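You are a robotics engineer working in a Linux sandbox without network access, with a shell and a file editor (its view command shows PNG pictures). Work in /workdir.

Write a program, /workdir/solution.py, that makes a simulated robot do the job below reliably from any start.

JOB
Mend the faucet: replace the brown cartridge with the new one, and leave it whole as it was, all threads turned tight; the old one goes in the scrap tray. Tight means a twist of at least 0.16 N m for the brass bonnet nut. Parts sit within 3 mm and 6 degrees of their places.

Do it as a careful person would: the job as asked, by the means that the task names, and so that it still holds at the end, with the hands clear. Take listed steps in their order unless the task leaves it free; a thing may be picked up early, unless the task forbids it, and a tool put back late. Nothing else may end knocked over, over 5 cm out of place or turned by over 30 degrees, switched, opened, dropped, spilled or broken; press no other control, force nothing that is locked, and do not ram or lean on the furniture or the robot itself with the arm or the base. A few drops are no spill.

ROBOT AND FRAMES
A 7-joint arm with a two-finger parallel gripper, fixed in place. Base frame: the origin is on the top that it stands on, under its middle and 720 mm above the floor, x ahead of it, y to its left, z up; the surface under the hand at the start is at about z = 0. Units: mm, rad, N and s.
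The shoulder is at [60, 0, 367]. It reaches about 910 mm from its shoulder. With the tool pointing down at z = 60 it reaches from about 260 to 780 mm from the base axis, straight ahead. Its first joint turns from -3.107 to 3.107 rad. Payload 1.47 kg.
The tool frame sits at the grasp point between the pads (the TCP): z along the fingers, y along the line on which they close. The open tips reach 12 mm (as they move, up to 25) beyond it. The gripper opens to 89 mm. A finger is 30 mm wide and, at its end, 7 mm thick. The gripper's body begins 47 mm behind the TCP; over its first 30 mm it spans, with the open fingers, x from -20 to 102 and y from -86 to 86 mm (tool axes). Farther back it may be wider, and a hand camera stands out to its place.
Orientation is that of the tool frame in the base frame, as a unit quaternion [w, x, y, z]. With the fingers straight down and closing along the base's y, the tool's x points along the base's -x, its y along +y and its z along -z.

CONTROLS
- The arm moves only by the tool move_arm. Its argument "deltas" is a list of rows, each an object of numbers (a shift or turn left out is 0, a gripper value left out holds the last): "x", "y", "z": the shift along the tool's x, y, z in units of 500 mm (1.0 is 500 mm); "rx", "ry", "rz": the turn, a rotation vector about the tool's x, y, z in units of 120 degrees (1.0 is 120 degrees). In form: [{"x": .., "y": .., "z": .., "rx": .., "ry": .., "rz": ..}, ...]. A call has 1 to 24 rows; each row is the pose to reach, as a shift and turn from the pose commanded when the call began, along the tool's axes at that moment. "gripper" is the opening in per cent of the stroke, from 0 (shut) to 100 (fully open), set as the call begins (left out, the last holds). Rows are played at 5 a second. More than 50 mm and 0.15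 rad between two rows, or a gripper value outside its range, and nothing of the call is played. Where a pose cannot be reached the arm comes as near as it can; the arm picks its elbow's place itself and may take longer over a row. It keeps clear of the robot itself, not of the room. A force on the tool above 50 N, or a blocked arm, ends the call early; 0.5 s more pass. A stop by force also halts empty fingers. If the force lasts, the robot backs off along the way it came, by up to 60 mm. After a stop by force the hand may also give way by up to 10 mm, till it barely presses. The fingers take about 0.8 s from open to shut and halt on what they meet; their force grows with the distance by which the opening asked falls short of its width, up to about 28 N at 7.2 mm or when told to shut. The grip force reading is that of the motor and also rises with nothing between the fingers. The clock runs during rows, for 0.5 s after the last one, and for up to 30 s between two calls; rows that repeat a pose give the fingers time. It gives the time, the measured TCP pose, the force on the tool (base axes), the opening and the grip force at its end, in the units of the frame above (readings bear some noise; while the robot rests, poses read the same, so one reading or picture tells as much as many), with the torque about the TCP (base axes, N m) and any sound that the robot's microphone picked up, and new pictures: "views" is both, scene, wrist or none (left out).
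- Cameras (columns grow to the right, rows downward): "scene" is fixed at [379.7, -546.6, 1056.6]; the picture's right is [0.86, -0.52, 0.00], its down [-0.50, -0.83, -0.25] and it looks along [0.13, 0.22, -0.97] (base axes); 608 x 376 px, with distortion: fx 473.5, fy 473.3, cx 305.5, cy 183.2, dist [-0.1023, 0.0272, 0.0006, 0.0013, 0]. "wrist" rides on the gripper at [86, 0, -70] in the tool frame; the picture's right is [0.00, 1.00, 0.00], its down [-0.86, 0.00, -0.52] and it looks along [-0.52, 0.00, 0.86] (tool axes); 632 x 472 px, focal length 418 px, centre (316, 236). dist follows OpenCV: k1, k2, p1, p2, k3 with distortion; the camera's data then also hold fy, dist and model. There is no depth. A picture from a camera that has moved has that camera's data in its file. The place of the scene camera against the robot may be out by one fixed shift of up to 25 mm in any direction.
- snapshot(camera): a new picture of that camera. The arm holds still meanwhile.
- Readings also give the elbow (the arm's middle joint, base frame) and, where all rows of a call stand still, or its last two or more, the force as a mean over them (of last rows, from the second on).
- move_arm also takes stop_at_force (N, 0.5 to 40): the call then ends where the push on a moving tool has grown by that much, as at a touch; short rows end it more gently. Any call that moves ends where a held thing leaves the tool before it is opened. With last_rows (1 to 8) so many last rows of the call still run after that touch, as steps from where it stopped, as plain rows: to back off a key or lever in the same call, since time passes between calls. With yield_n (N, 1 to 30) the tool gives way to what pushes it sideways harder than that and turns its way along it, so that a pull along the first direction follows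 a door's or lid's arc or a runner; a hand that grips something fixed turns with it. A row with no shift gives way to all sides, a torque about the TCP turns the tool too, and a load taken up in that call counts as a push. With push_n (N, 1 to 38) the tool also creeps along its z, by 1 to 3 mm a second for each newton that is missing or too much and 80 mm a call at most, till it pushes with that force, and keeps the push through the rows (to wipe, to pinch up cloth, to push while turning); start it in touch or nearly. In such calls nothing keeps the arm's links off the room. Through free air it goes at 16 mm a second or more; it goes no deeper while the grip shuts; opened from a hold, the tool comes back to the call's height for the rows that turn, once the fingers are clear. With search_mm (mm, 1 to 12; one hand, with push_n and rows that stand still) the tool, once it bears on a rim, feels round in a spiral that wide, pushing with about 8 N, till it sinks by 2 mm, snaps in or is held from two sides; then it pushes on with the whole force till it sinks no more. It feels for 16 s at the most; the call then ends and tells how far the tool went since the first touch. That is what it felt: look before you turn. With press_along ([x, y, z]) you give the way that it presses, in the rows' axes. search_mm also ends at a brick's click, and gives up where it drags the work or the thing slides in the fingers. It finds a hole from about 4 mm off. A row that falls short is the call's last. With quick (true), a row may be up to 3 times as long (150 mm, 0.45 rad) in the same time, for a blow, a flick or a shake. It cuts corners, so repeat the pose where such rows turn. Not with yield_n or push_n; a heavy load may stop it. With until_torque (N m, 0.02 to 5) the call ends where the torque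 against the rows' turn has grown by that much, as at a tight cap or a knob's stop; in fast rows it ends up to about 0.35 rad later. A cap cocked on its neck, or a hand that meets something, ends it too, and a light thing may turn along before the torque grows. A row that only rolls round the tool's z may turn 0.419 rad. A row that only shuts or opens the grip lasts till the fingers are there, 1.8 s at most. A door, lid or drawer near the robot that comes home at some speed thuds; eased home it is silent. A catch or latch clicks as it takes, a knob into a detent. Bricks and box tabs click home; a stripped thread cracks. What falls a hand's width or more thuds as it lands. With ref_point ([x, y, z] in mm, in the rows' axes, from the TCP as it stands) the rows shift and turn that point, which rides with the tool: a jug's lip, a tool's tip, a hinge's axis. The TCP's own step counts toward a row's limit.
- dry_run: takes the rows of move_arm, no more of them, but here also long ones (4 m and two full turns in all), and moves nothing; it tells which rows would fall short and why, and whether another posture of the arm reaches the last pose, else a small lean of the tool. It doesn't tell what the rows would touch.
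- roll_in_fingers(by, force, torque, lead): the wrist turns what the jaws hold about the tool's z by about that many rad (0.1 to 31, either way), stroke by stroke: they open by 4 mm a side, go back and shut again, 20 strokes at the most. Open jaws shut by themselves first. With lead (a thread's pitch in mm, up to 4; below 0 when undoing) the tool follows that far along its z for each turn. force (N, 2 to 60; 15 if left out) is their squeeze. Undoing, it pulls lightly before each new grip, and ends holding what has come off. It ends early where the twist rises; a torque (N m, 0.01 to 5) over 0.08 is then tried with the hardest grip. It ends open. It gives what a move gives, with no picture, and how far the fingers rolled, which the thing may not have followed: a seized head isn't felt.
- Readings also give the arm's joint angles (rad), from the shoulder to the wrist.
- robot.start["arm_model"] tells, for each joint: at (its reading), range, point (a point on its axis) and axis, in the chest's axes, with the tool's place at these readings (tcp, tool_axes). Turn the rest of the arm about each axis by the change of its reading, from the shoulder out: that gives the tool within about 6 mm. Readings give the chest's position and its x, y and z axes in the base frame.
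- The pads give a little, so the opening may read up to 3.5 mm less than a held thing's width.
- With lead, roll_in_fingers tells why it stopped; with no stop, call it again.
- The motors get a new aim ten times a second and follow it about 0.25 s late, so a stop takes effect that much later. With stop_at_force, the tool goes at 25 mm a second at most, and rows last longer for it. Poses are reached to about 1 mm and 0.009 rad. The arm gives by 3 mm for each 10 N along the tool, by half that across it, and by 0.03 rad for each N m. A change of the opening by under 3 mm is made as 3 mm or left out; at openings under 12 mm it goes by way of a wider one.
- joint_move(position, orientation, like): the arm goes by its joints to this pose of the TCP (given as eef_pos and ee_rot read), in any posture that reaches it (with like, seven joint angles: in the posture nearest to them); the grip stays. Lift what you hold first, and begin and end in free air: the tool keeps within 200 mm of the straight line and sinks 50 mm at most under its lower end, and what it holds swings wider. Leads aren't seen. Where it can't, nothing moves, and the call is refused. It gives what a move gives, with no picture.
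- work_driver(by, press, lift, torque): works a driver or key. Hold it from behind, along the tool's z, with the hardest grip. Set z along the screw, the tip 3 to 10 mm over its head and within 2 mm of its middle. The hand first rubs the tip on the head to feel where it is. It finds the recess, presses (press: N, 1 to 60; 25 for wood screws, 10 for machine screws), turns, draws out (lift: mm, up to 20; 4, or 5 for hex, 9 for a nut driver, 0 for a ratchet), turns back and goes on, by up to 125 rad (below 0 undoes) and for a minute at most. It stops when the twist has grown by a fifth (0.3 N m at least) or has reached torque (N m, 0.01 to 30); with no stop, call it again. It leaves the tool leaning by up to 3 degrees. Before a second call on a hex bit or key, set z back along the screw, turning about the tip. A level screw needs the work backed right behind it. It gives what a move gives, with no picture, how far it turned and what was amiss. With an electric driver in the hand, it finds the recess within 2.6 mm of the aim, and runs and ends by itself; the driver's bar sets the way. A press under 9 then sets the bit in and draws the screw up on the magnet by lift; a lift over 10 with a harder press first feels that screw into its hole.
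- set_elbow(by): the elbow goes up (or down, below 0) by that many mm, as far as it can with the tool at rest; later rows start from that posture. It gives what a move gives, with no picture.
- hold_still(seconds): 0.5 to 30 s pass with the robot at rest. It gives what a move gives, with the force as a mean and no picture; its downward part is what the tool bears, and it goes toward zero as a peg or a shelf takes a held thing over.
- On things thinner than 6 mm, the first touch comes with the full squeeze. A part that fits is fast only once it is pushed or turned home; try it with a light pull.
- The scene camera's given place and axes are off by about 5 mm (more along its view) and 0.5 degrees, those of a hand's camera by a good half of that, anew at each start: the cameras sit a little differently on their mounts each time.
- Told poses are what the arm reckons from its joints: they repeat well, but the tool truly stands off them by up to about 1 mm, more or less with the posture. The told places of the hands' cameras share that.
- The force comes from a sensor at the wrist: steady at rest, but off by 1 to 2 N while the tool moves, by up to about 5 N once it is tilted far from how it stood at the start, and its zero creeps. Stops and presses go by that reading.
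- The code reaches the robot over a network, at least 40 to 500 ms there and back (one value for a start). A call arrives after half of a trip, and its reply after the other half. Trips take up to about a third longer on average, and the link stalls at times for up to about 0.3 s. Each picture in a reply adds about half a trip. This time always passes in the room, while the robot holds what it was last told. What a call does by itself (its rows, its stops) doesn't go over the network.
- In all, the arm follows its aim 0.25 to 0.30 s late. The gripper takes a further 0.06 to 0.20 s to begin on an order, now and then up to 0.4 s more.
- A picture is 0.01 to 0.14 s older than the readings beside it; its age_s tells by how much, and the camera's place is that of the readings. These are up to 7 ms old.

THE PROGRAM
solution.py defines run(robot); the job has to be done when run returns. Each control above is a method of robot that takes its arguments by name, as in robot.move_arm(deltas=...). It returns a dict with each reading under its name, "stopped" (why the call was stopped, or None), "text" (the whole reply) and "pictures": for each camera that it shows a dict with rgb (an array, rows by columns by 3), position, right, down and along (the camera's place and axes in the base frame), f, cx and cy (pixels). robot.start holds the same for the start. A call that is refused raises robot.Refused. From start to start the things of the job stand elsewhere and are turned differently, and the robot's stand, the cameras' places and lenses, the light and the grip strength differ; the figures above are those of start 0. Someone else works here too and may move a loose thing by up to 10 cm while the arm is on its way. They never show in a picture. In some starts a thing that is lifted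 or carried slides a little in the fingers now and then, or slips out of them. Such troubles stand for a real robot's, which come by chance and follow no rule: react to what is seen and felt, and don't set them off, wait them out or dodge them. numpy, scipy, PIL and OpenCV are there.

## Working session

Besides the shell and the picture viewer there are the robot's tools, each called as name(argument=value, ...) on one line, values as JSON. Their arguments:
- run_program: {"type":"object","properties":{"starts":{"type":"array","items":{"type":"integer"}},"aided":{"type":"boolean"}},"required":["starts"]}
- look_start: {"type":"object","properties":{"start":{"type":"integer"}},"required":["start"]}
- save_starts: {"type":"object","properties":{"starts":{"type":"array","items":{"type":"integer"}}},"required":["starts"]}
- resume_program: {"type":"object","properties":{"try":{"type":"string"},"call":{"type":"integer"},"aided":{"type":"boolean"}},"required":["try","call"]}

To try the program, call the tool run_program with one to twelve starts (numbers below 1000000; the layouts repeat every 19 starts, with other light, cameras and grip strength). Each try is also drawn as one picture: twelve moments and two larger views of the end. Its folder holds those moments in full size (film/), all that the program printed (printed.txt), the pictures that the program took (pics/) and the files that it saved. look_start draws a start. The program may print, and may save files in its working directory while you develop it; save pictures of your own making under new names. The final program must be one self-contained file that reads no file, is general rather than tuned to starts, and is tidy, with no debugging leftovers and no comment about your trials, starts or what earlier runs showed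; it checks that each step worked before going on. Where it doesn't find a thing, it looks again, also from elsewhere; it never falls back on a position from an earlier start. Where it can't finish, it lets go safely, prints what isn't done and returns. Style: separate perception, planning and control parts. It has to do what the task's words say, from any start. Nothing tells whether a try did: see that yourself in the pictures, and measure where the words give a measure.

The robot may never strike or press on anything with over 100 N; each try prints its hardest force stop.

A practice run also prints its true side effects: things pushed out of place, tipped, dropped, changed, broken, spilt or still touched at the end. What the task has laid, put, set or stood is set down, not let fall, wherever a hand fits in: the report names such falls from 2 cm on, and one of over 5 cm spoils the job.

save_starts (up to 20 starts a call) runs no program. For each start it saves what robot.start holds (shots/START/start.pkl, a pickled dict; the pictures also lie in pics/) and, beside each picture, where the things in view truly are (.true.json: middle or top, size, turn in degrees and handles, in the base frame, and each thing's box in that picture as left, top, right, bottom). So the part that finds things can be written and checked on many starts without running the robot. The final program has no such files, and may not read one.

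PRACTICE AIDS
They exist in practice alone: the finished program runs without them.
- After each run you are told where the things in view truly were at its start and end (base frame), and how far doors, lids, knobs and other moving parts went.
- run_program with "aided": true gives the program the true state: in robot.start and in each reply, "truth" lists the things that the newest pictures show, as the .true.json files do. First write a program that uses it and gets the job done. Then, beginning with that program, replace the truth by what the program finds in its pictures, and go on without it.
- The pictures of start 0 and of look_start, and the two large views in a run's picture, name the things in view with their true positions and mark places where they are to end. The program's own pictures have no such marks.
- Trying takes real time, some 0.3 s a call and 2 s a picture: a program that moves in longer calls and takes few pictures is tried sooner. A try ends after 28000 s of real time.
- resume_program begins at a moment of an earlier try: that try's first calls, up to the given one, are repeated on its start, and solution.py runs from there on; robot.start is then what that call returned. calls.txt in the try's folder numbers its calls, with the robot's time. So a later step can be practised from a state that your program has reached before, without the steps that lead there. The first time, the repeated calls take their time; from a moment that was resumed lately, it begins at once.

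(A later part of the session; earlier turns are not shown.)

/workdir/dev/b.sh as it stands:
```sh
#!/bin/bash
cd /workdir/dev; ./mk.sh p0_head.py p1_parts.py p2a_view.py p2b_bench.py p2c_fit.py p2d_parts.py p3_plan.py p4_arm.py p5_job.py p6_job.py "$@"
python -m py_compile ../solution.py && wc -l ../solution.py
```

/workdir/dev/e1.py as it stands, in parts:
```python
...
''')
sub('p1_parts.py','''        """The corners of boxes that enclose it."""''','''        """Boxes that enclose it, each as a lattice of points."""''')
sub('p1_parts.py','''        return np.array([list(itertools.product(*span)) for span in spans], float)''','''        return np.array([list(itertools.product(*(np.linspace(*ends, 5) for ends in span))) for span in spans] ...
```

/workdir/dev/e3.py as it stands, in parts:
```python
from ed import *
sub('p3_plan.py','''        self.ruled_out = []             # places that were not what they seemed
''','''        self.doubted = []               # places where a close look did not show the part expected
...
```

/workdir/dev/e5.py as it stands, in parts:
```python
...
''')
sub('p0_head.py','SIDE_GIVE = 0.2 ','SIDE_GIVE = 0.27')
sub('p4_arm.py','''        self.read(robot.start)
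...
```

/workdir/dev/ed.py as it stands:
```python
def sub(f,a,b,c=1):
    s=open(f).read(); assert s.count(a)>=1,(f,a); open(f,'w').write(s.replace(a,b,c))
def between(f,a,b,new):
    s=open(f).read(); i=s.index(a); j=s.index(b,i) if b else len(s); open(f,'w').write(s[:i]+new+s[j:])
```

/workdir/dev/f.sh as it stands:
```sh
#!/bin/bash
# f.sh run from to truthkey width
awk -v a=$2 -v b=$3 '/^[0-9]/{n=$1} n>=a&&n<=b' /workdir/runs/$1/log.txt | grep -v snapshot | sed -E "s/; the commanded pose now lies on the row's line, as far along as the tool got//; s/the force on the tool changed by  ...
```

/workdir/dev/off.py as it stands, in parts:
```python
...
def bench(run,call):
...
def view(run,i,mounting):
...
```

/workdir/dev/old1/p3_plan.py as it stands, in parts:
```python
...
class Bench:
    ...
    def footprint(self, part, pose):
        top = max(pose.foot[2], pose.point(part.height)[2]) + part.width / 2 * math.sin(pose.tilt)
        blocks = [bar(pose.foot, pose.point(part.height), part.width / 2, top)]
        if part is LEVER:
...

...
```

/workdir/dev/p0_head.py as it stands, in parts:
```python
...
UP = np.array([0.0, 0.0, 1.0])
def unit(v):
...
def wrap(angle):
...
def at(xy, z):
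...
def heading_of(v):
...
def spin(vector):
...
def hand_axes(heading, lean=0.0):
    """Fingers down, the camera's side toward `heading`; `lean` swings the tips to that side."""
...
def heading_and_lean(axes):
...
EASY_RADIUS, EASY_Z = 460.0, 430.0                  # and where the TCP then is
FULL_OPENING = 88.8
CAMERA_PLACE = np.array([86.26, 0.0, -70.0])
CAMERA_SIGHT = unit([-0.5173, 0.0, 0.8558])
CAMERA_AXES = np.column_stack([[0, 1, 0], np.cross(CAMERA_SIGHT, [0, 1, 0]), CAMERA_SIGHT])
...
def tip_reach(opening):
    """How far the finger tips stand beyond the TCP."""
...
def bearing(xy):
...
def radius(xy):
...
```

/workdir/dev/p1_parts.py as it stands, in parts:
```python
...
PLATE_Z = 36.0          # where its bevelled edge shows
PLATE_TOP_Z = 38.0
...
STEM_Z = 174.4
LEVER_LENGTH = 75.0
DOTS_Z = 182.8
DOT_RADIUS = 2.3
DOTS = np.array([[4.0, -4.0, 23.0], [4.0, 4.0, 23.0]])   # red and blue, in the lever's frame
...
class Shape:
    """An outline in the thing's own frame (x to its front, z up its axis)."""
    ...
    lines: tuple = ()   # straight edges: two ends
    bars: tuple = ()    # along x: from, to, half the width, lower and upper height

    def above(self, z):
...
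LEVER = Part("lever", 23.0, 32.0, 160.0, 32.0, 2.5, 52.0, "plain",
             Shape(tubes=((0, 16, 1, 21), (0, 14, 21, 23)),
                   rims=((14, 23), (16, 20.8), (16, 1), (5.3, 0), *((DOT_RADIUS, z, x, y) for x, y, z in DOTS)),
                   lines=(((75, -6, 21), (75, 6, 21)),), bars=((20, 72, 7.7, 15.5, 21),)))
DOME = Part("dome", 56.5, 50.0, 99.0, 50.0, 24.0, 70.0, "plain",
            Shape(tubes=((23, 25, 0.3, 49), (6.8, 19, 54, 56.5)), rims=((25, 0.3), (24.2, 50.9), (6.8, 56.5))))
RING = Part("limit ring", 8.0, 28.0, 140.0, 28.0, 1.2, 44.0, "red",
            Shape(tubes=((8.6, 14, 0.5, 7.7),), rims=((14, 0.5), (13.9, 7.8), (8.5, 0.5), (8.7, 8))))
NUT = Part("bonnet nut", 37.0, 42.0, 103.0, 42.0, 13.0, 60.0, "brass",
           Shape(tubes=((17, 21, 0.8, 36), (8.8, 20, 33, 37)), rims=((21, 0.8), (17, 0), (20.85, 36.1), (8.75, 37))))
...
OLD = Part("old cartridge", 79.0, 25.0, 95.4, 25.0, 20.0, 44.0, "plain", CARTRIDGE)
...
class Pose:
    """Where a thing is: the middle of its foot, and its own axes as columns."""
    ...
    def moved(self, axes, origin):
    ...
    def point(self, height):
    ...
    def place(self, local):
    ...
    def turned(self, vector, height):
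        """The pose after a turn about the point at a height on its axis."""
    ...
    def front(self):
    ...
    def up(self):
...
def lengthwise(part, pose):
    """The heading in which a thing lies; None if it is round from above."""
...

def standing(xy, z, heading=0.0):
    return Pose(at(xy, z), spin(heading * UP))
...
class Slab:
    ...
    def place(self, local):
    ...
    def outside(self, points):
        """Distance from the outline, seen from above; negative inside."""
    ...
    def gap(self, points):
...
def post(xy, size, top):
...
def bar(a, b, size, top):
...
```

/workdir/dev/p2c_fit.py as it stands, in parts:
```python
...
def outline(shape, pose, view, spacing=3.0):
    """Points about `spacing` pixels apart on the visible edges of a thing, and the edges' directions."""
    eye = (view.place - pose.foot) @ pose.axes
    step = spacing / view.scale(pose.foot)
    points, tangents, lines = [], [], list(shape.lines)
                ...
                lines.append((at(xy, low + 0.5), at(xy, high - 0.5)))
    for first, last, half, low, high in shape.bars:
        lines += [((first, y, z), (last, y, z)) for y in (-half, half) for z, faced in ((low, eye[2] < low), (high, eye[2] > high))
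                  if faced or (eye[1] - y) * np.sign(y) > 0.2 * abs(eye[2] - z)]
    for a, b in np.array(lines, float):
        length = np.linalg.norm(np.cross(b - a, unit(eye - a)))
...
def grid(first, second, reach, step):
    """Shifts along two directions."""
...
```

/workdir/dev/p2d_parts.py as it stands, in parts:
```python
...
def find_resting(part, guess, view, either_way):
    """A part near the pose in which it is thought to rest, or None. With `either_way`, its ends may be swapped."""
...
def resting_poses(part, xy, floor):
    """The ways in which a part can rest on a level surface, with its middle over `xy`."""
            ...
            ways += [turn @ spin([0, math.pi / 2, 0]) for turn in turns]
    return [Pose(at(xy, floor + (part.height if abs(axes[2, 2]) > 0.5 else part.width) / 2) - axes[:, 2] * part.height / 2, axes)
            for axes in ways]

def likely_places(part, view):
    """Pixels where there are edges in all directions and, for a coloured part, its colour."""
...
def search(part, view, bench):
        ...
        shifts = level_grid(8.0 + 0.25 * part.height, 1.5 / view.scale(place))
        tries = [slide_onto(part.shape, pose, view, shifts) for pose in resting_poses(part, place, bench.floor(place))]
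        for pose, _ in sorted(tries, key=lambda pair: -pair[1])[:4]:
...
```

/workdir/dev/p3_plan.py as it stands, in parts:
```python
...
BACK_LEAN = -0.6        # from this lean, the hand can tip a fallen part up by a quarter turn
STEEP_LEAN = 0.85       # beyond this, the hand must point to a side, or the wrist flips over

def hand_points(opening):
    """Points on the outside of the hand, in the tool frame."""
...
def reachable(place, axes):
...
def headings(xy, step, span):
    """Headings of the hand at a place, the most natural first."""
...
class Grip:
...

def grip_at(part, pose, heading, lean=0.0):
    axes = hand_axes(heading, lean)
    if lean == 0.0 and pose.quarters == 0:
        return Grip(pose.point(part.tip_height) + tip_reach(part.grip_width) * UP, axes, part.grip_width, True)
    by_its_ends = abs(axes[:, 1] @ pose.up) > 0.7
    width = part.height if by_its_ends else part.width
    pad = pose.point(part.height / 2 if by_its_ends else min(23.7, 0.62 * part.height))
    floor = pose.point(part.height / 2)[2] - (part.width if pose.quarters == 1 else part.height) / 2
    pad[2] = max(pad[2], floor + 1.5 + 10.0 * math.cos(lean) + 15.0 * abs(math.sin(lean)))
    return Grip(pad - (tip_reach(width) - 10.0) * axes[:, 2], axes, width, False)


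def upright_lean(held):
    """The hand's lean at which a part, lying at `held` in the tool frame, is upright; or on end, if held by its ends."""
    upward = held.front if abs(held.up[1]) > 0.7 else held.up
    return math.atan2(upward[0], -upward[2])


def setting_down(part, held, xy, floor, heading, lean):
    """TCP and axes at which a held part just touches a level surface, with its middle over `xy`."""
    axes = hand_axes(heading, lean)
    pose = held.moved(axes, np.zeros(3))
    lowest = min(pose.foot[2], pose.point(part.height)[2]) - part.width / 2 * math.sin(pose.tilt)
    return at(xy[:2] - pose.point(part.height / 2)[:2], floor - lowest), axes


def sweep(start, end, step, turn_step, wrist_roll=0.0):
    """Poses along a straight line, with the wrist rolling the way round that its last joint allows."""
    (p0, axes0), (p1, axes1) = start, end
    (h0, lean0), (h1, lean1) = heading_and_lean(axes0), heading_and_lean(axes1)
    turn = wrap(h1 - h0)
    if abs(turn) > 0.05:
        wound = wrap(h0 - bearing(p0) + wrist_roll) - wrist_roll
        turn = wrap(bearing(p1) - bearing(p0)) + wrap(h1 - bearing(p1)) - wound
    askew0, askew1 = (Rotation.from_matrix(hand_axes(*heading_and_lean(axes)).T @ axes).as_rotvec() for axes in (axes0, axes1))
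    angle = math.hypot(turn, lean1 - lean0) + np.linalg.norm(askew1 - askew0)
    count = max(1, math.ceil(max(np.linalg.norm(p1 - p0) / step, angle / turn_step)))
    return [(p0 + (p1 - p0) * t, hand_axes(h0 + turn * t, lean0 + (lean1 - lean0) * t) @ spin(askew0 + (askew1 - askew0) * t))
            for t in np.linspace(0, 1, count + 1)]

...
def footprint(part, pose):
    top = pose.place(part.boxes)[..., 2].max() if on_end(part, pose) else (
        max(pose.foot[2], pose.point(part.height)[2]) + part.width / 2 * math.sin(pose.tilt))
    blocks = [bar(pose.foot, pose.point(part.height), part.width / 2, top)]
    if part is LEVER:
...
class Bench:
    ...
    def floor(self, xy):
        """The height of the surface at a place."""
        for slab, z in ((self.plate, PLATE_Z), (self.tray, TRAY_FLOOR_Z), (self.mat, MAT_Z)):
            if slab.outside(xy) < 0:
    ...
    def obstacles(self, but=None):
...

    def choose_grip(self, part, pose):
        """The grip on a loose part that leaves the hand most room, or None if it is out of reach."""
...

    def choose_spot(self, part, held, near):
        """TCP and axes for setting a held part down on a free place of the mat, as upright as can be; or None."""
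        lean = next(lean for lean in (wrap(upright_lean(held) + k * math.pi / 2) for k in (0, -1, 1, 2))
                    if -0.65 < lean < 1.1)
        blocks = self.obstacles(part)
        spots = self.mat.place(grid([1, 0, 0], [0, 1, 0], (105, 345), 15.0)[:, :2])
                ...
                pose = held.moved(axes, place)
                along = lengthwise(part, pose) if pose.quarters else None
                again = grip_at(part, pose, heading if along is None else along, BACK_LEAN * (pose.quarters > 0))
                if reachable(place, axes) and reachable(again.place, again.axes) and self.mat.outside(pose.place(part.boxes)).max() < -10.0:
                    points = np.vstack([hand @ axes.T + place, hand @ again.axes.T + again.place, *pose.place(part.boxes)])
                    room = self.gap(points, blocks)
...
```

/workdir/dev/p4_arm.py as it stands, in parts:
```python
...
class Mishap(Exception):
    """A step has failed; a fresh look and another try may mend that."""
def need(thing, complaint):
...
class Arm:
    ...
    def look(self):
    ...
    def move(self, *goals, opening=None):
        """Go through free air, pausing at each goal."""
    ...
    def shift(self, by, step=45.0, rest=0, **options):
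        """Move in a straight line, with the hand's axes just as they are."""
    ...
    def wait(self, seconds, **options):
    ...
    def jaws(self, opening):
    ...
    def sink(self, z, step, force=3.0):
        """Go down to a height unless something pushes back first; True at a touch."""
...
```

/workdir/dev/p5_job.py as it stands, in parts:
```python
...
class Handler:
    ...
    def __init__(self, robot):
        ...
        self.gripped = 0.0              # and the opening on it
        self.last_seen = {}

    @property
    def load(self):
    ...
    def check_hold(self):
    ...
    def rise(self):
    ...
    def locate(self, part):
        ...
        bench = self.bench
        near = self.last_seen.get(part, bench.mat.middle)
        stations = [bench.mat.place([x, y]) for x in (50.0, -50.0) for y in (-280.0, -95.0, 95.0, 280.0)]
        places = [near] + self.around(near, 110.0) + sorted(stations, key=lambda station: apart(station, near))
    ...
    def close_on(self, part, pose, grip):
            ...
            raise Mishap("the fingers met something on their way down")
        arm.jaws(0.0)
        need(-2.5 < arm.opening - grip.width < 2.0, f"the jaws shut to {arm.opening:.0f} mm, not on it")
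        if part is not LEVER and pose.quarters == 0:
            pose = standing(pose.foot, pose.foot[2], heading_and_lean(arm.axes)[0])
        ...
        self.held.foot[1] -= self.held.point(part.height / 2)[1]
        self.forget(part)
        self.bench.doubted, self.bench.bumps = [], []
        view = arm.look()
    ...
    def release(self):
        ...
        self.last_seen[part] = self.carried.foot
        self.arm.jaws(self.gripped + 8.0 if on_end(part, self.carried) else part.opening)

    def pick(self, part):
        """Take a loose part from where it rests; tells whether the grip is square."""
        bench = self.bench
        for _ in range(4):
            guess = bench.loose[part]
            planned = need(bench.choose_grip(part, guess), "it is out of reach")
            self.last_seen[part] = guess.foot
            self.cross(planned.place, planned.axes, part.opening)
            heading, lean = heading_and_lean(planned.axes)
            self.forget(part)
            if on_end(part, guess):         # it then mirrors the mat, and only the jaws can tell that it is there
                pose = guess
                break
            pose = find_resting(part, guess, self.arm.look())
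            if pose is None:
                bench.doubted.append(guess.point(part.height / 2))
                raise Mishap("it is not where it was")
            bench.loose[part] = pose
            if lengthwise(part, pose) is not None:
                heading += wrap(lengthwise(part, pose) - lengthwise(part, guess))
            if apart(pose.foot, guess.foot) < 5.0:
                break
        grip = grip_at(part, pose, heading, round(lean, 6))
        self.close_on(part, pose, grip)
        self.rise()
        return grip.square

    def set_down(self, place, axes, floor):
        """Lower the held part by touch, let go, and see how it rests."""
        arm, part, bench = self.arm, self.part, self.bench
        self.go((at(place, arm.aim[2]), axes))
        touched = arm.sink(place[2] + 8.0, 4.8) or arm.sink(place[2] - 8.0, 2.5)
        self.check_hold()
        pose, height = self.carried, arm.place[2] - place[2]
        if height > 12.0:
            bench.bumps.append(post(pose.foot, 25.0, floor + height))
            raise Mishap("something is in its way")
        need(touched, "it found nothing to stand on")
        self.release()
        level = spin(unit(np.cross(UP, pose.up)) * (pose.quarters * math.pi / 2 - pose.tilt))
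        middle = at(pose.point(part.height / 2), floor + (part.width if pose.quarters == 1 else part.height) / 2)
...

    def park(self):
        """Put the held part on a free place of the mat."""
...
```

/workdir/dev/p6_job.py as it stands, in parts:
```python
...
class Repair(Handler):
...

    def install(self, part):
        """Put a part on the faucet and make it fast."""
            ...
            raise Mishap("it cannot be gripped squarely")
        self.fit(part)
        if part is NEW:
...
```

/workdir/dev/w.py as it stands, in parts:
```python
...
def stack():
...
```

View /tmp/m.png

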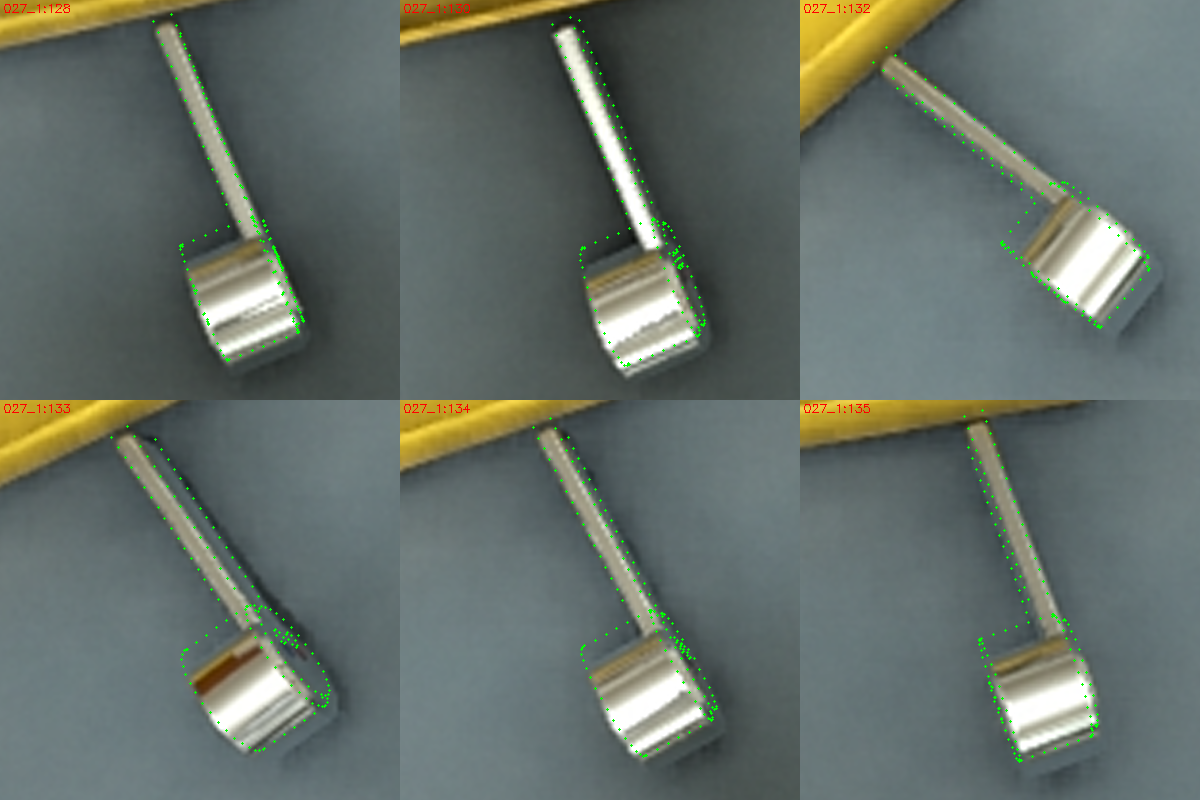

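```bash
cd /workdir/dev && cat > /tmp/e.py <<'E'
from ed import *
f='p1_parts.py'
sub(f,"    bars: tuple = ()    # along x: from, to, half the width, lower and upper height\n",
"""    lit: tuple = ()     # the only edges that show when it lies with its y up, since the rest mirrors the mat

    def seen_in(self, pose):
        if self.lit and pose.quarters == 1:
            return Shape(lines=tuple(np.array(self.lit) * [1, np.sign(pose.axes[2, 1]), 1]))
        return self
""")
between(f,'                   lines=(((75, -6, 21)','DOME = Part','''                   lines=(((20, 7.7, 21), (72, 7.7, 21)), ((20, -7.7, 21), (72, -7.7, 21)), ((75, -6, 21), (75, 6, 21))),
                   lit=(((17, 7.7, 16), (73, 7.7, 16)), ((17, 7.7, 21), (73, 7.7, 21)), ((74, 7.7, 17), (74, 7.7, 20)),
                        ((-11, 14, 0.3), (11, 14, 0.3)), ((-11, 14, 22), (11, 14, 22)),
                        ((-11.5, 11, 1), (-11.5, 11, 21)), ((11.5, 11, 1), (11.5, 11, 21)))))
''')
sub(f,"LEVER_LENGTH = 75.0\n","LEVER_LENGTH = 75.0\nLEVER_SAG = 0.11        # the slope of its arm when it lies on its side\n")
sub(f,"def standing(",'''def at_rest(part, axes, xy, floor):
    """How a part that is turned about like `axes` comes to rest on a level surface, with its middle over `xy`."""
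    middle = part.height / 2
    pose = Pose(at(xy, floor) - middle * axes[:, 2], axes)
    pose = pose.turned(unit(np.cross(UP, pose.up)) * (pose.quarters * math.pi / 2 - pose.tilt), middle)
    if part is LEVER and pose.quarters == 1:
        pose = pose.turned(unit(np.cross(UP, pose.front)) * (LEVER_SAG + pose.front[2]), middle)
    return Pose(pose.foot + (part.width / 2 if pose.quarters == 1 else middle) * UP, pose.axes)


def standing(''')
f='p2c_fit.py'
between(f,"    for first, last, half, low, high in shape.bars:","    for a, b in np.array(lines","")
sub(f,"    eye = (view.place - pose.foot) @ pose.axes\n    step =","    shape, eye = shape.seen_in(pose), (view.place - pose.foot) @ pose.axes\n    step =")
f='p2d_parts.py'
between(f,"    return [Pose(at(xy, floor + (part.height if abs","def likely_places","    return [at_rest(part, axes, xy, floor) for axes in ways]\n\n\n")
sub(f,"resting_poses(part, place, bench.floor(place))","resting_poses(part, place, bench.floor(place) + 0.5)")

f='p3_plan.py'
sub(f,"STEEP_LEAN = 0.85 ","LEVER_BACK_LEAN = -0.3  # less for the lever, whose arm would be in a finger's way\nSTEEP_LEAN = 0.85 ")
between(f,"def grip_at(","def sweep(",'''def grip_at(part, pose, heading, lean=0.0):
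    axes = hand_axes(heading, lean)
    width = part.width
    if lean == 0.0 and pose.quarters == 0:
        width, tip = part.grip_width, pose.point(part.tip_height)
    elif abs(axes[:, 1] @ pose.up) > 0.7:
        width, tip = part.height, pose.point(part.height / 2) + 4.0 * UP
    elif part is LEVER and pose.quarters:
        tip = pose.point(-4.5 if pose.quarters == 1 else 10.5)
    else:
        tip = pose.point(min(23.7, 0.62 * part.height)) + 10.0 * axes[:, 2]
        floor = pose.point(part.height / 2)[2] - (part.width if pose.quarters == 1 else part.height) / 2
        tip[2] = max(tip[2], floor + 1.5 + FINGER_HALF * abs(math.sin(lean)))
    return Grip(tip - tip_reach(width) * axes[:, 2], axes, width, lean == 0.0 and pose.quarters == 0)


def righting_grips(part, pose):
    """Headings and the lean of the grips from which a fallen part can be tipped up by a quarter turn."""
    along, lean = lengthwise(part, pose), LEVER_BACK_LEAN if part is LEVER else BACK_LEAN
    if pose.quarters == 1:
        return [along], lean
    return (headings(pose.foot, 0.2, 2.2) if along is None else [along - math.pi / 2, along + math.pi / 2]), lean


def upright_lean(held):
    """The hand's lean at which a part, lying at `held` in the tool frame, is upright; 0 if it is held by its ends."""
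    return math.atan2(held.up[0], -held.up[2]) if abs(held.up[1]) < 0.7 else 0.0


def setting_down(part, held, xy, floor, heading, lean):
    """TCP and axes at which a held part, or else a finger, just touches a level surface, with the part over `xy`."""
    axes = hand_axes(heading, lean)
    pose = held.moved(axes, np.zeros(3))
    lowest = min(min(pose.foot[2], pose.point(part.height)[2]) - part.width / 2 * math.sin(pose.tilt),
                 tip_reach(part.grip_width) * axes[2, 2] - FINGER_HALF * abs(axes[2, 0]))
    return at(xy[:2] - pose.point(part.height / 2)[:2], floor - lowest), axes


''')
between(f,"    top = pose.place(part.boxes)[..., 2].max() if on_end","    blocks = [bar(","    top = max(pose.foot[2], pose.point(part.height)[2]) + part.width / 2 * math.sin(pose.tilt)\n")
sub(f,"((self.plate, PLATE_Z), (self.tray","((self.plate, PLATE_TOP_Z), (self.tray")
between(f,"    def choose_grip(","    def choose_spot(",'''    def ways_to_grip(self, part, pose):
        """Groups of grips on a loose part: (headings, lean, what the group is worth against mm of room)."""
        along = lengthwise(part, pose)
        if pose.quarters and part is not OLD:
            yield *righting_grips(part, pose), 50.0
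        if pose.quarters == 1 and part in (NUT, DOME, LEVER):
            yield [along - math.pi / 2, along + math.pi / 2], 0.0, -10.0
        for lean in (0.0, 0.3, 0.5, 0.65, 0.8):
            if along is None:
                yield headings(pose.foot, 0.2, 2.2 if lean == 0 else 1.4), lean, 0.0
            elif pose.quarters == 0:
                yield [along + self.facing], lean, 0.0
                yield [along + self.facing + math.pi], lean, -25.0
            elif part is not LEVER or lean == 0.0:
                yield [along, along + math.pi], lean, 0.0

    def choose_grip(self, part, pose):
        """The grip on a loose part that leaves the hand most room, or None if it is out of reach."""
        blocks, hand, options = self.obstacles(part), hand_points(part.opening), []
        for choice, lean, worth in self.ways_to_grip(part, pose):
            for heading in choice:
                grip = grip_at(part, pose, heading, lean)
                if reachable(grip.place, grip.axes):
                    room = min(self.gap(hand @ grip.axes.T + grip.place, blocks), 20.0)
                    merit = room + 3.0 * min(room - 3.0, 0) - 2.0 * abs(wrap(heading - bearing(grip.place))) - 25.0 * abs(lean)
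                    options.append((merit + (worth if room > 4.0 else min(worth, 0.0)), grip))
        return max(options, key=lambda option: option[0])[1] if options else None

''')
sub(f,'''        lean = next(lean for lean in (wrap(upright_lean(held) + k * math.pi / 2) for k in (0, -1, 1, 2))
                    if -0.65 < lean < 1.1)
''','''        lean = next(min(lean, 1.05) for lean in (wrap(upright_lean(held) + k * math.pi / 2) for k in (0, -1, 1, 2))
                    if -0.65 < lean < 1.45)
''')
between(f,"                along = lengthwise(part, pose) if pose.quarters else None","                    points = np.vstack([hand @ axes.T",'''                ways, back = righting_grips(part, pose) if pose.quarters else ([heading], 0.0)
                again = grip_at(part, pose, min(ways, key=lambda way: abs(wrap(way - bearing(place)))), back)
                if (reachable(place, axes) and reachable(again.place, again.axes)
                        and self.mat.outside(pose.place(part.boxes)).max() < -10.0):
''')
f='p0_head.py'
sub(f,"FULL_OPENING = 88.8\n","FULL_OPENING = 88.8\nFINGER_HALF = 15.0          # half a finger's width\n")
E
PYTHONPATH=. python /tmp/e.py && python t40.py
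```

```text
lever 027_start1 124 0 0,0 m0.83 n114 e32 w0.72 | 1,1 m0.40 n70 e-11 w0.28 | 2,0 m0.71 n86 e14 w0.42 | 1,0 m0.39 n70 e-11 w0.27
lever 027_start1 128 90 0,0 m0.41 n133 e-19 w0.40 | 1,1 m0.79 n70 e17 w0.65 | 2,0 m0.42 n103 e-14 w0.38 | 1,0 m0.44 n70 e-8 w0.24
lever 027_start1 130 90 0,0 m0.41 n136 e-20 w0.34 | 1,1 m0.81 n69 e18 w0.75 | 2,0 m0.39 n107 e-17 w0.33 | 1,0 m0.48 n69 e-5 w0.19
lever 027_start1 132 90 0,0 m0.40 n135 e-21 w0.25 | 1,1 m0.75 n64 e13 w0.62 | 2,0 m0.36 n106 e-20 w0.10 | 1,0 m0.41 n64 e-9 w0.42
lever 021_start16 12 180 0,0 m0.50 n139 e-6 w0.44 | 1,1 m0.47 n69 e-5 w0.25 | 2,0 m0.64 n110 e10 w0.43 | 1,0 m0.38 n69 e-12 w0.00
nut 027_start2 39 180 0,0 m0.94 n74 e29 w0.93 | 2,0 m0.91 n117 e42 w0.89 | 1,1 m0.52 n112 e-4 w0.51 | 1,0 m0.47 n115 e-9 w0.46
nut 027_start2 94 180 0,0 m0.69 n207 e29 w0.64 | 2,0 m0.87 n294 e93 w0.80 | 1,1 m0.42 n217 e-28 w0.29 | 1,0 m0.36 n215 e-40 w0.33
nut 027_start18 32 90 0,0 m0.55 n69 e-0 w0.51 | 2,0 m0.46 n104 e-9 w0.37 | 1,1 m0.74 n132 e26 w0.71 | 1,0 m0.74 n113 e21 w0.66
nut 027_start18 68 90 0,0 m0.37 n217 e-38 w0.32 | 2,0 m0.38 n309 e-52 w0.36 | 1,1 m0.81 n214 e56 w0.79 | 1,0 m0.67 n312 e38 w0.62
dome 027_start1 110 90 0,0 m0.38 n96 e-16 w0.26 | 2,0 m0.38 n82 e-14 w0.10 | 1,1 m0.65 n116 e12 w0.56 | 1,0 m0.60 n113 e6 w0.53
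```

```bash
cd /workdir/dev && cat > /tmp/e.py <<'E'
from ed import *
f='p3_plan.py'
sub(f,"elif part is not LEVER or lean == 0.0:","elif part is not LEVER or pose.quarters == 2:")
sub(f,"if -0.65 < lean < 1.45)","if -0.65 < lean < 1.36)")
between(f,"                ways, back = righting_grips","                if (reachable(place, axes) and reachable(again","                again = self.next_grip(part, pose, heading)\n")
sub(f,"    def choose_spot(",'''    def next_grip(self, part, pose, heading):
        """The grip that a part, set down from a heading, should get next."""
        if pose.quarters == 0:
            return grip_at(part, pose, heading_of(pose.front) + self.facing if part is LEVER else heading)
        choice, lean = righting_grips(part, pose)
        return grip_at(part, pose, min(choice, key=lambda heading: abs(wrap(heading - bearing(pose.foot)))), lean)

    def choose_spot(''')
f='p5_job.py'
sub(f,"        self.last_seen = {}\n","        self.last_seen = {}\n        self.strayed = set()            # parts that were lost once, and may have turned over\n")
sub(f,"        near = self.last_seen.get(part, bench.mat.middle)\n","        self.strayed.add(part)\n        near = self.last_seen.get(part, bench.mat.middle)\n")
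sub(f,'''        arm.jaws(0.0)
        need(''','''        arm.jaws(0.0)
        self.forget(part)
        need(''')
sub(f,'''        self.forget(part)
        self.bench.doubted, self.bench.bumps''','''        self.bench.doubted, self.bench.bumps''')
sub(f,"self.arm.jaws(self.gripped + 8.0 if on_end(part, self.carried) else part.opening)","self.arm.jaws(part.opening)")
between(f,"    def pick(self, part):","    def park(",'''    def pick(self, part):
        """Take a loose part from where it rests; tells whether that grip will do for fitting it."""
        bench = self.bench
        for _ in range(4):
            guess = bench.loose[part]
            planned = need(bench.choose_grip(part, guess), "it is out of reach")
            self.last_seen[part] = guess.foot
            self.cross(planned.place, planned.axes, part.opening)
            pose = self.look_at(part, guess)
            if np.linalg.norm(pose.foot - guess.foot) < 5.0:
                break
        else:
            raise Mishap("its place stays unclear")
        heading, lean = heading_and_lean(planned.axes)
        if lengthwise(part, pose) is not None:
            heading += wrap(lengthwise(part, pose) - lengthwise(part, guess))
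        grip = grip_at(part, pose, heading, round(lean, 6))
        self.close_on(part, pose, grip)
        self.rise()
        return grip.square and (part is not LEVER or math.cos(heading - heading_of(pose.front) - bench.facing) > 0)

    def look_at(self, part, guess):
        """Take a close look at a loose part, and note how it rests."""
        bench = self.bench
        self.forget(part)
        pose = find_resting(part, guess, self.arm.look(), part in self.strayed)
        if pose is None:
            bench.doubted.append(guess.point(part.height / 2))
            raise Mishap("it is not where it was")
        bench.loose[part] = pose
        return pose

    def set_down(self, place, axes, floor):
        """Lower the held part by touch, let go, and see how it rests."""
        arm, part, bench = self.arm, self.part, self.bench
        self.go((at(place, arm.aim[2]), axes))
        touched = arm.sink(place[2] + 8.0, 4.8) or arm.sink(place[2] - 8.0, 2.5)
        self.check_hold()
        pose, height = self.carried, arm.place[2] - place[2]
        if height > 12.0:
            bench.bumps.append(post(pose.foot, 25.0, floor + height))
            raise Mishap("something is in its way")
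        need(touched, "it found nothing to stand on")
        self.release()
        bench.loose[part] = at_rest(part, pose.axes, pose.point(part.height / 2), floor + np.clip(0.6 * height, -0.8, 0.8))
        if heading_and_lean(axes)[1] > STEEP_LEAN:
            arm.shift(-30.0 * axes[:, 2], step=8.0)
        self.rise()
        self.look_at(part, bench.loose[part])

''')
E
PYTHONPATH=. python /tmp/e.py && ./b.sh && python lint.py; cat x3.py | head -40
```

```text
1913 ../solution.py
unused top ['run']
Shape unused [] set()
Part unused [] set()
Pose unused [] set()
Slab unused [] set()
View unused [] set()
Sighting unused [] set()
Grip unused [] set()
Bench unused [] set()
Mishap unused [] set()
Arm unused [] set()
Handler unused [] set()
Repair unused [] set()
max line 131 lines 1913
def run(robot):
    spy=Spy(robot)
    try:
        r=restore(spy,'/workdir/runs/025_start16/states.pkl',174); a=r.arm; b=r.bench; a.resync()
        r.forget(DOME); r.last_seen[DOME]=np.array([143,-422,12.])
        r.attempt(r.install,DOME)
        r.attempt(r.install,LEVER)
        r.leave()
    except Exception: print(traceback.format_exc()[-1200:]); LOG.write(traceback.format_exc())
    finally: spy.save(); LOG.flush()
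```

```bash
cd /workdir/dev && cat > /tmp/e.py <<'E'
from ed import *
f='p6_job.py'
between(f,"    def install(self, part):","        self.fit(part)",'''    def take_up(self, part):
        """Get a part into the hand upright, setting it down and gripping it anew as often as that needs."""
        if part not in self.bench.stack and part not in self.bench.loose and self.part is None:
            self.locate(part)
        for _ in range(5):
            self.lay_aside(part)
            if self.pick(part):
                return
        raise Mishap("it cannot be gripped squarely")

    def install(self, part):
        """Put a part on the faucet and make it fast."""
        self.take_up(part)
''')
sub(f,"            self.release()\n            bench.stack.append(part)\n        self.rise()","            self.release()\n            self.bench.stack.append(part)\n        self.rise()")
E
PYTHONPATH=. python /tmp/e.py && cat > x4.py <<'E'


import random,builtins
def print(*a):
    s=' '.join(map(str,a))
    if s.startswith('###') or 'Traceback' in s or 'File "' in s: builtins.print(s)
KEY={'lever':'lever','dome':'dome','limit ring':'ring','bonnet nut':'nut','washer':'washer','old cartridge':'brown','new cartridge':'new c'}
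def run(robot):
    rng=random.Random(int(abs(robot.start['pictures']['scene']['position'][0])*100)); spy=Spy(robot); r=Repair(spy); a=r.arm
    try:
        r.attempt(r.survey); r.attempt(r.calibrate); b=r.bench
        for part,n in ((LEVER,5),(DOME,3),(RING,0),(NUT,3)):
            r.attempt(r.lay_aside,part); out=[]
            try:
                if n: r.attempt(r.take_up,part)
                for k in range(n):
                    spots=b.mat.place(grid([1,0,0],[0,1,0],(45,300),15.0)[:,:2]); spots=spots[[330<radius(s)<560 for s in spots]]
                    xy=spots[np.min([o.outside(spots) for o in b.obstacles()],axis=0).argmax()]
                    h=bearing(xy)+rng.uniform(-1.8,1.8); z=rng.uniform(110,210)
                    r.cross(at(xy,z+20),hand_axes(h))
                    tilt=[rng.choice((-1,1))*rng.uniform(.7,1.0),0,0] if part is LEVER or k==1 else [0,rng.uniform(.6,.85),0]
                    a.move((at(xy,z),hand_axes(h)@spin(tilt))); r.release(); a.wait(1.0); a.move((at(xy,z+30),hand_axes(h)))
                    s=spy.snapshot(camera='scene'); t=[(t['centre'],t['tilt']) for t in s.get('truth',[]) if KEY[part.name] in t['name']]
                    LOG.write(f"### DROP {part.name} from {z:.0f} -> {t}\n"); n0=spy.n
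                    out.append(t and t[0][1])
                    r.attempt(r.take_up,part); s=spy.snapshot(camera='scene'); t=[t['tilt'] for t in s.get('truth',[]) if KEY[part.name] in t['name']]
                    out.append(f'ok{t}/{spy.n-n0}'); LOG.write(f"### GOT {t}\n")
                r.attempt(r.lay_aside,part)
            except Mishap as e:
                out.append('FAILED'); LOG.write('### FAILED\n')
                if r.part: r.release()
            print('###',part.name,out)
        r.leave()
    except Exception: print(traceback.format_exc()[-1200:]); LOG.write(traceback.format_exc())
    finally: spy.save(); LOG.flush()
E
./b.sh w.py x4.py
```

```text
2032 ../solution.py
```

run_program(starts=[0,5], aided=true)

```text
start 0: the program ran to its end; ended at 2008 s after 920 calls; force stops 0; side effects: fa lever was dropped, not set down; fa nut was dropped, not set down; picture: runs/028_start0/film.png
truly, at the start (base frame, mm): faucet body middle [355.0, -315.0, 62.0], turned 0.0 degrees; new cartridge middle [752.0, -188.0, 52.0], turned 130.0 degrees; chrome faucet lever middle [355.0, -318.0, 169.0], turned 0.0 degrees; chrome dome cover middle [355.0, -288.0, 127.0], turned 0.0 degrees; scrap tray top [598.0, -380.0, 16.0], turned -83.0 degrees
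truly, at the end (base frame, mm): faucet body middle [355.0, -315.0, 62.0], turned 0.0 degrees; new cartridge middle [752.0, -188.0, 52.0], turned 130.0 degrees; white thrust washer middle [354.0, -288.0, 134.0], turned 0.0 degrees; red limit ring middle [203.0, -286.0, 16.0], turned 26.0 degrees; chrome faucet lever middle [78.0, -336.0, 23.0], turned -146.0 degrees; brass bonnet nut middle [115.0, -353.0, 34.0], turned -18.0 degrees; brown cartridge middle [355.0, -287.0, 135.0], turned 0.0 degrees; scrap tray top [598.0, -380.0, 16.0], turned -83.0 degrees
### lever [90, 'ok[0]/168', 180, 'ok[0]/59', 180, 'FAILED']
### dome [90, 'FAILED']
### limit ring []
### bonnet nut [90, 'ok[0]/54', 0, 'ok[0]/12', 180, 'ok[1]/46']

start 5: the program ran to its end; ended at 1327 s after 574 calls; force stops 0; side effects: fa dome on the floor; picture: runs/028_start5/film.png
truly, at the start (base frame, mm): faucet body middle [18.0, -479.0, 62.0], turned -71.0 degrees; new cartridge middle [299.0, -783.0, 52.0], turned -54.0 degrees; chrome faucet lever middle [16.0, -480.0, 169.0], turned -71.0 degrees; chrome dome cover middle [44.0, -470.0, 127.0], turned -71.0 degrees; scrap tray top [342.0, -673.0, 16.0], turned 14.0 degrees; leaflet middle [319.0, -345.0, 133.0], turned -45.0 degrees; white guest towel middle [505.0, -39.0, 176.0], its own corners [[419.0, 31.0, 60.0], [574.0, -122.0, 59.0], [592.0, -107.0, 88.0], [436.0, 45.0, 88.0]], 11% lying open
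truly, at the end (base frame, mm): faucet body middle [13.0, -476.0, 62.0], turned -74.0 degrees; new cartridge middle [299.0, -783.0, 52.0], turned -54.0 degrees; white thrust washer middle [40.0, -467.0, 134.0], turned -74.0 degrees; red limit ring middle [69.0, -611.0, 16.0], turned 1.0 degrees; chrome faucet lever middle [-62.0, -560.0, 24.0], turned -70.0 degrees; brass bonnet nut middle [-83.0, -286.0, 31.0], turned -129.0 degrees; brown cartridge middle [40.0, -468.0, 135.0], turned -74.0 degrees; scrap tray top [342.0, -673.0, 16.0], turned 14.0 degrees
### lever [180, 'FAILED']
### dome [90, 'ok[0]/59', 0, 'ok[0]/12', 90, 'FAILED']
### limit ring []
### bonnet nut [90, 'ok[0]/33', 0, 'ok[0]/11', 90, 'ok[0]/43']
```

```bash
cd /workdir/dev && cat > k.sh <<'E'
#!/bin/bash
# k.sh run from to truthkey : key lines only
awk -v a=$2 -v b=$3 -v k="$4" '/^[0-9]/{n=$1} n<a||n>b{next} /snapshot shot/{shot=$NF} /truth/{m=split($0,t,"|"); for(i=1;i<=m;i++) if(t[i]~k && t[i]!=last){last=t[i]; print n" T" t[i]}; next} /###|MISHAP|> search|> find_resting|> choose_|heard|short|limit at/{print n" s"shot" "$0}' /workdir/runs/$1/log.txt | grep -v "set_0" | sed -E "s/ +/ /g; s/\[ /[/g; s/\.0([],])/\1/g; s/([0-9])\.[0-9]{2}([] ])/\1\2/g; s/ \[[0-9]+\.[0-9]s\]//; s/M\[[^]]*\]//; s/find_resting\([a-z ]+, Pose\([^)]*\), (True|False)\)/rest/" | cut -c1-${5:-150}
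E
chmod +x k.sh; ./k.sh 028_start0 20 215 lever | head -90
```

```text
21 T lever [355, -318, 169] y0.0 t5 
31 T lever [355, -317, 200] y0.0 t5 
31 s12 > choose_spot = ([201 -284 39.2 ], [-1 0])
33 T lever [216, -314, 117] y26.0 t1 
33 s13 > choose_spot = ([201 -284 39.2 ], [-1 0])
38 T lever [216, -314, 24] y26.0 t0 
38 s14 > rest = Pose([203.3 -287 11] h-63.9 up[0 -0 57.3 ])
38 s14 > choose_grip = Grip([203.3 -287 39] [-1 0. ] True)
40 s15 > rest = Pose([203.1 -287 11] h-64.0 up[0 -0 57.3 ])
47 s16 47 lever/release move3 {'gripper': 58.56} t79.5 p[142.9, -346.6, 187.6] F[0.1, 0, -0.1] w52.0 q7 1.459 Z[27.6, -37.9]  E579 ['heard: thud']
50 T lever [10, -351, 18] y-23.0 t90 
50 s17 ### DROP lever from 188 -> [([10, -351, 18], 90)]
53 s18 > search(lever) = Pose([-19 -349 16.5 ] h-23.9 up[23 52 0. ])
53 s18 > choose_grip = Grip([-15.2 -339. 45] [-0 0. ] False)
55 s19 > rest = Pose([-19 -351.2 16.5 ] h-21.7 up[21 53 0. ])
59 T lever [10, -350, 18] y-16.0 t90 
60 s20 > choose_spot = ([96 -343 57], [-1 0. ])
62 T lever [100, -370, 124] y-79.0 t90 
62 s21 > choose_spot = ([96 -343 57], [-1 0. ])
67 T lever [101, -373, 25] y96.0 t90 
67 s22 > rest = Pose([87 -347 28] h-83.0 up[56 6 0. ])
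67 s22 > choose_grip = Grip([89 -346 51] [0 -0.3 ] False)
69 s23 > rest = Pose([87 -344 28] h-83.1 up[56 6 0. ])
73 T lever [101, -372, 25] y98.0 t90 
74 s24 > choose_spot = ([73 -340 37], [-0 1])
77 T lever [95, -377, 131] y-6.0 t13 
77 s25 > choose_spot = ([73 -340 37], [-0 1])
84 T lever [104, -384, 25] y74.0 t90 
84 s26 > rest = None
84 s26 !!! MISHAP ('it is not where it was',)
90 s27 > search(lever) = Pose([100 -351.8 28.5 ] h-104.8 up[55 -14 -0. ])
90 s27 > choose_grip = Grip([103.4 -352 52.2 ] [-0 -0.3 ] False)
93 s28 > rest = Pose([102 -352 28.5 ] h-105.5 up[55 -15 -0. ])
97 T lever [105, -384, 25] y81.0 t91 
98 s29 > choose_spot = ([87 -341 37], [-0 1])
100 T lever [111, -378, 131] y-5.0 t14 
100 s30 > choose_spot = ([87 -341 37], [-0 1])
107 T lever [123, -382, 25] y78.0 t90 
107 s31 > rest = None
107 s31 !!! MISHAP ('it is not where it was',)
113 s32 > search(lever) = Pose([117 -348 28.5 ] h-100.7 up[56 -10 -0. ])
113 s32 > choose_grip = Grip([119 -349 52.2 ] [-0 -0.3 ] False)
116 s33 > rest = Pose([119 -350 28.5 ] h-101.3 up[56.2 -11.2 -0. ])
120 T lever [123, -382, 25] y82.0 t90 
121 s34 > choose_spot = ([102 -343.2 37], [-0 1])
123 T lever [128, -377, 131] y-2.0 t13 
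123 s35 > choose_spot = ([102 -342 37], [-0 1])
130 T lever [137, -383, 25] y79.0 t90 
130 s36 > rest = None
130 s36 !!! MISHAP ('it is not where it was',)
136 s37 > search(lever) = Pose([130 -349 28.5 ] h-100.1 up[56 -10 -0. ])
136 s37 > choose_grip = Grip([133.4 -350 52.2 ] [-0 -0.3 ] False)
139 s38 > rest = Pose([132 -351 28.5 ] h-100.6 up[56 -10 -0. ])
143 T lever [137, -383, 25] y80.0 t90 
144 s39 > choose_spot = ([117 -343 37], [-0 1])
146 T lever [144, -377, 132] y1.0 t13 
146 s40 > choose_spot = ([117 -343 37], [-0 1])
153 T lever [138, -381, 24] y14.0 t0 
153 s41 > rest = None
153 s41 !!! MISHAP ('it is not where it was',)
159 s42 > search(lever) = None
164 s44 > search(lever) = Pose([281 -339 54.5 ] h1.5 up[1 -57 0. ])
164 s44 > choose_grip = Grip([281 -342 78.2 ] [-1 -0.3 ] False)
166 s45 > rest = None
166 s45 !!! MISHAP ('it is not where it was',)
170 s46 > search(lever) = None
174 s48 > search(lever) = Pose([649 -324.9 32.5 ] h-171.3 up[-8 56 -0. ])
174 s48 > choose_grip = Grip([647 -313 61] [0 0. ] False)
176 s49 > rest = None
176 s49 !!! MISHAP ('it is not where it was',)
181 s50 > search(lever) = None
185 s52 > search(lever) = None
187 s53 > search(lever) = None
189 s54 > search(lever) = None
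191 s55 > search(lever) = None
193 s56 > search(lever) = None
195 s57 > search(lever) = None
197 s58 > search(lever) = None
199 s59 > search(lever) = None
201 s60 > search(lever) = None
204 s61 > search(lever) = None
208 s62 > search(lever) = Pose([129 -351 12.5 ] h-74.5 up[0. 0. 57.3])
208 s62 > choose_grip = Grip([129 -351 39] [-1.3 0. ] True)
212 s63 > rest = Pose([130.5 -352 12.5 ] h-75.5 up[0. 0. 57.3])
```

```bash
cd /workdir/dev && ./f.sh 028_start0 77 84 lever 200 | grep -v '^ >'; python crop.py lever:028_start0:42 lever:028_start0:46 lever:028_start0:52 lever:028_start0:62
```

```text
   T lever [95, -377, 131] y-6.0 t13 
78 lever/take_up.lay_aside.park.cross.go move22 p[73.9, -340.7, 130.3] F[-0.6, -0.6, -0.5] w31.6 q7 -2.902 q56 [1.297, 1.304] Z[-47.9, 12.8]  E620 
79 lever/take_up.lay_aside.park.set_down move18 sf3.0 p[73.7, -341, 44.7] F[-0.6, -0.6, -0.4] w31.6 q7 -3.065 q56 [1.337, 1.147] Z[-48.1, 12.9]  E566 
80 lever/take_up.lay_aside.park.set_down move7 sf3.0 p[74.5, -340.9, 37.3] F[-1.1, 0, 1.8] w31.6 q7 -3.06 q56 [1.299, 1.07] Z[-48.1, 12.9]  E561 ["stopped in row 6: touch"]
81 lever/take_up.lay_aside.park.set_down.release move3 {'gripper': 58.56} p[74.4, -340.9, 37.3] F[-0.6, -0.7, 0.3] w52.4 q7 -3.06 q56 [1.299, 1.07] Z[-48.1, 12.9]  E561 
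82 lever/take_up.lay_aside.park.set_down move4 p[49, -334.4, 51.9] F[-0.4, -0.7, 0] w52.4 q7 -3.03 q56 [1.222, 1.115] Z[-48.1, 12.9]  E571 
83 lever/take_up.lay_aside.park.set_down.rise move5 p[48.9, -333.4, 128.1] F[-0.6, -0.7, 0.2] w52.4 q7 -2.869 q56 [1.134, 1.185] Z[-48.1, 12.9]  E622 
   T lever [104, -384, 25] y74.0 t90 
!!! MISHAP ('it is not where it was',)
```

View /tmp/m.png

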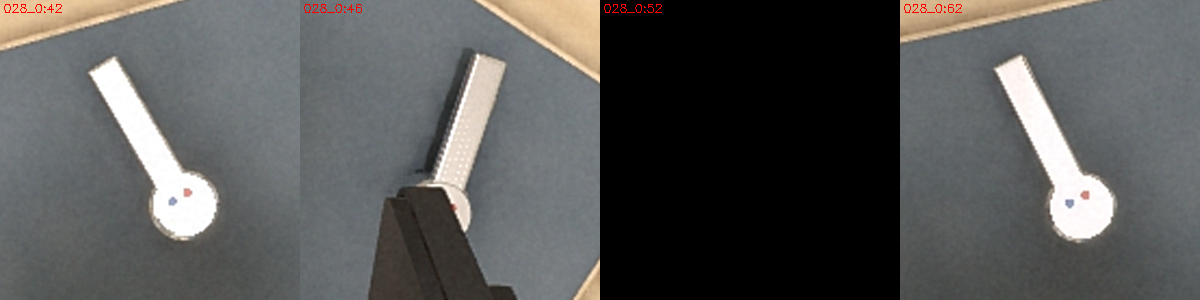

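```bash
cd /workdir/dev && ./k.sh 028_start0 215 420 lever | grep -v "choose_spot\|search(lever) = None" | awk '/FAILED/{print; exit} {print}' | tail -62 | head -48
```

```text
238 s71 > rest = Pose([101 -339 35.5 ] h-104.5 up[-0. 0. -57.3])
245 T lever [107, -375, 124] y178.0 t103 
252 T lever [103, -377, 25] y77.0 t90 
252 s74 > rest = Pose([98 -345 28] h-100.4 up[56 -10 -0. ])
252 s74 > choose_grip = Grip([100 -345 51] [-0 -0.3 ] False)
254 s75 > rest = Pose([99 -346 28] h-102.0 up[56 -11 -0. ])
258 T lever [104, -378, 25] y80.0 t90 
261 T lever [94, -374, 132] y-8.0 t13 
268 T lever [86, -379, 24] y5.0 t0 
268 s78 > rest = None
268 s78 !!! MISHAP ('it is not where it was',)
274 s79 > search(lever) = Pose([82 -348 12.5 ] h-84.4 up[0. 0. 57.3])
274 s79 > choose_grip = Grip([82 -348 39] [-1 0. ] True)
277 s80 > rest = Pose([83 -348 12.5 ] h-84.6 up[0. 0. 57.3])
281 T lever [87, -379, 24] y5.0 t0 
283 T lever [87, -379, 116] y5.0 t0 
283 s82 ### GOT [0]
289 T lever [-15, -303, 12] y106.0 t180 
289 s83 ### DROP lever from 180 -> [([-15, -303, 12], 180)]
293 s84 > search(lever) = Pose([12 -293 23.5 ] h-162.1 up[-0. 0. -57.3])
293 s84 > choose_grip = Grip([14 -300 36.7 ] [-1 -0.3 ] False)
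295 s85 > rest = Pose([13 -293 23.5 ] h-165.3 up[-0. 0. -57.3])
297 s85 !!! MISHAP ('the fingers met something on their way down',)
300 s85 > choose_grip = Grip([13 -293 37] [-2 0. ] False)
302 s86 > rest = Pose([13 -294 23.5 ] h-163.3 up[-0. 0. -57.3])
306 T lever [-15, -302, 12] y106.0 t180 
309 T lever [102, -330, 116] y-173.0 t180 
314 T lever [102, -330, 24] y-173.0 t180 
314 s89 > rest = Pose([98 -300 35] h-82.5 up[0 -0 -57.3 ])
314 s89 > choose_grip = Grip([90 -301 48] [-3 -0.3 ] False)
316 s90 > rest = Pose([98 -300 35] h-80.3 up[0 -0 -57.3 ])
325 T lever [105, -273, 126] y-26.0 t103 
332 T lever [102, -270, 25] y76.0 t90 
332 s93 > rest = Pose([83 -296 28.8 ] h75.5 up[55.5 -14 -0. ])
332 s93 > choose_grip = Grip([86 -297 52.5 ] [-0 -0.3 ] False)
336 s94 > rest = Pose([84 -296 28.8 ] h76.2 up[55 -13 -0. ])
340 T lever [102, -271, 25] y75.0 t90 
345 T lever [110, -315, 131] y21.0 t13 
352 T lever [100, -323, 25] y-62.0 t90 
352 s97 > rest = None
352 s97 !!! MISHAP ('it is not where it was',)
357 s98 > search(lever) = Pose([96 -289 28.5 ] h-63.0 up[-51 -26 0. ])
357 s98 > choose_grip = Grip([93 -290 52.2 ] [-2 -0.3 ] False)
361 s99 > rest = Pose([94 -291 28.5 ] h-61.0 up[-50 -27.8 0. ])
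365 T lever [100, -322, 25] y-61.0 t90 
368 T lever [108, -313, 131] y20.0 t13 
375 T lever [100, -322, 25] y-61.0 t90 
375 s102 > rest = None
```

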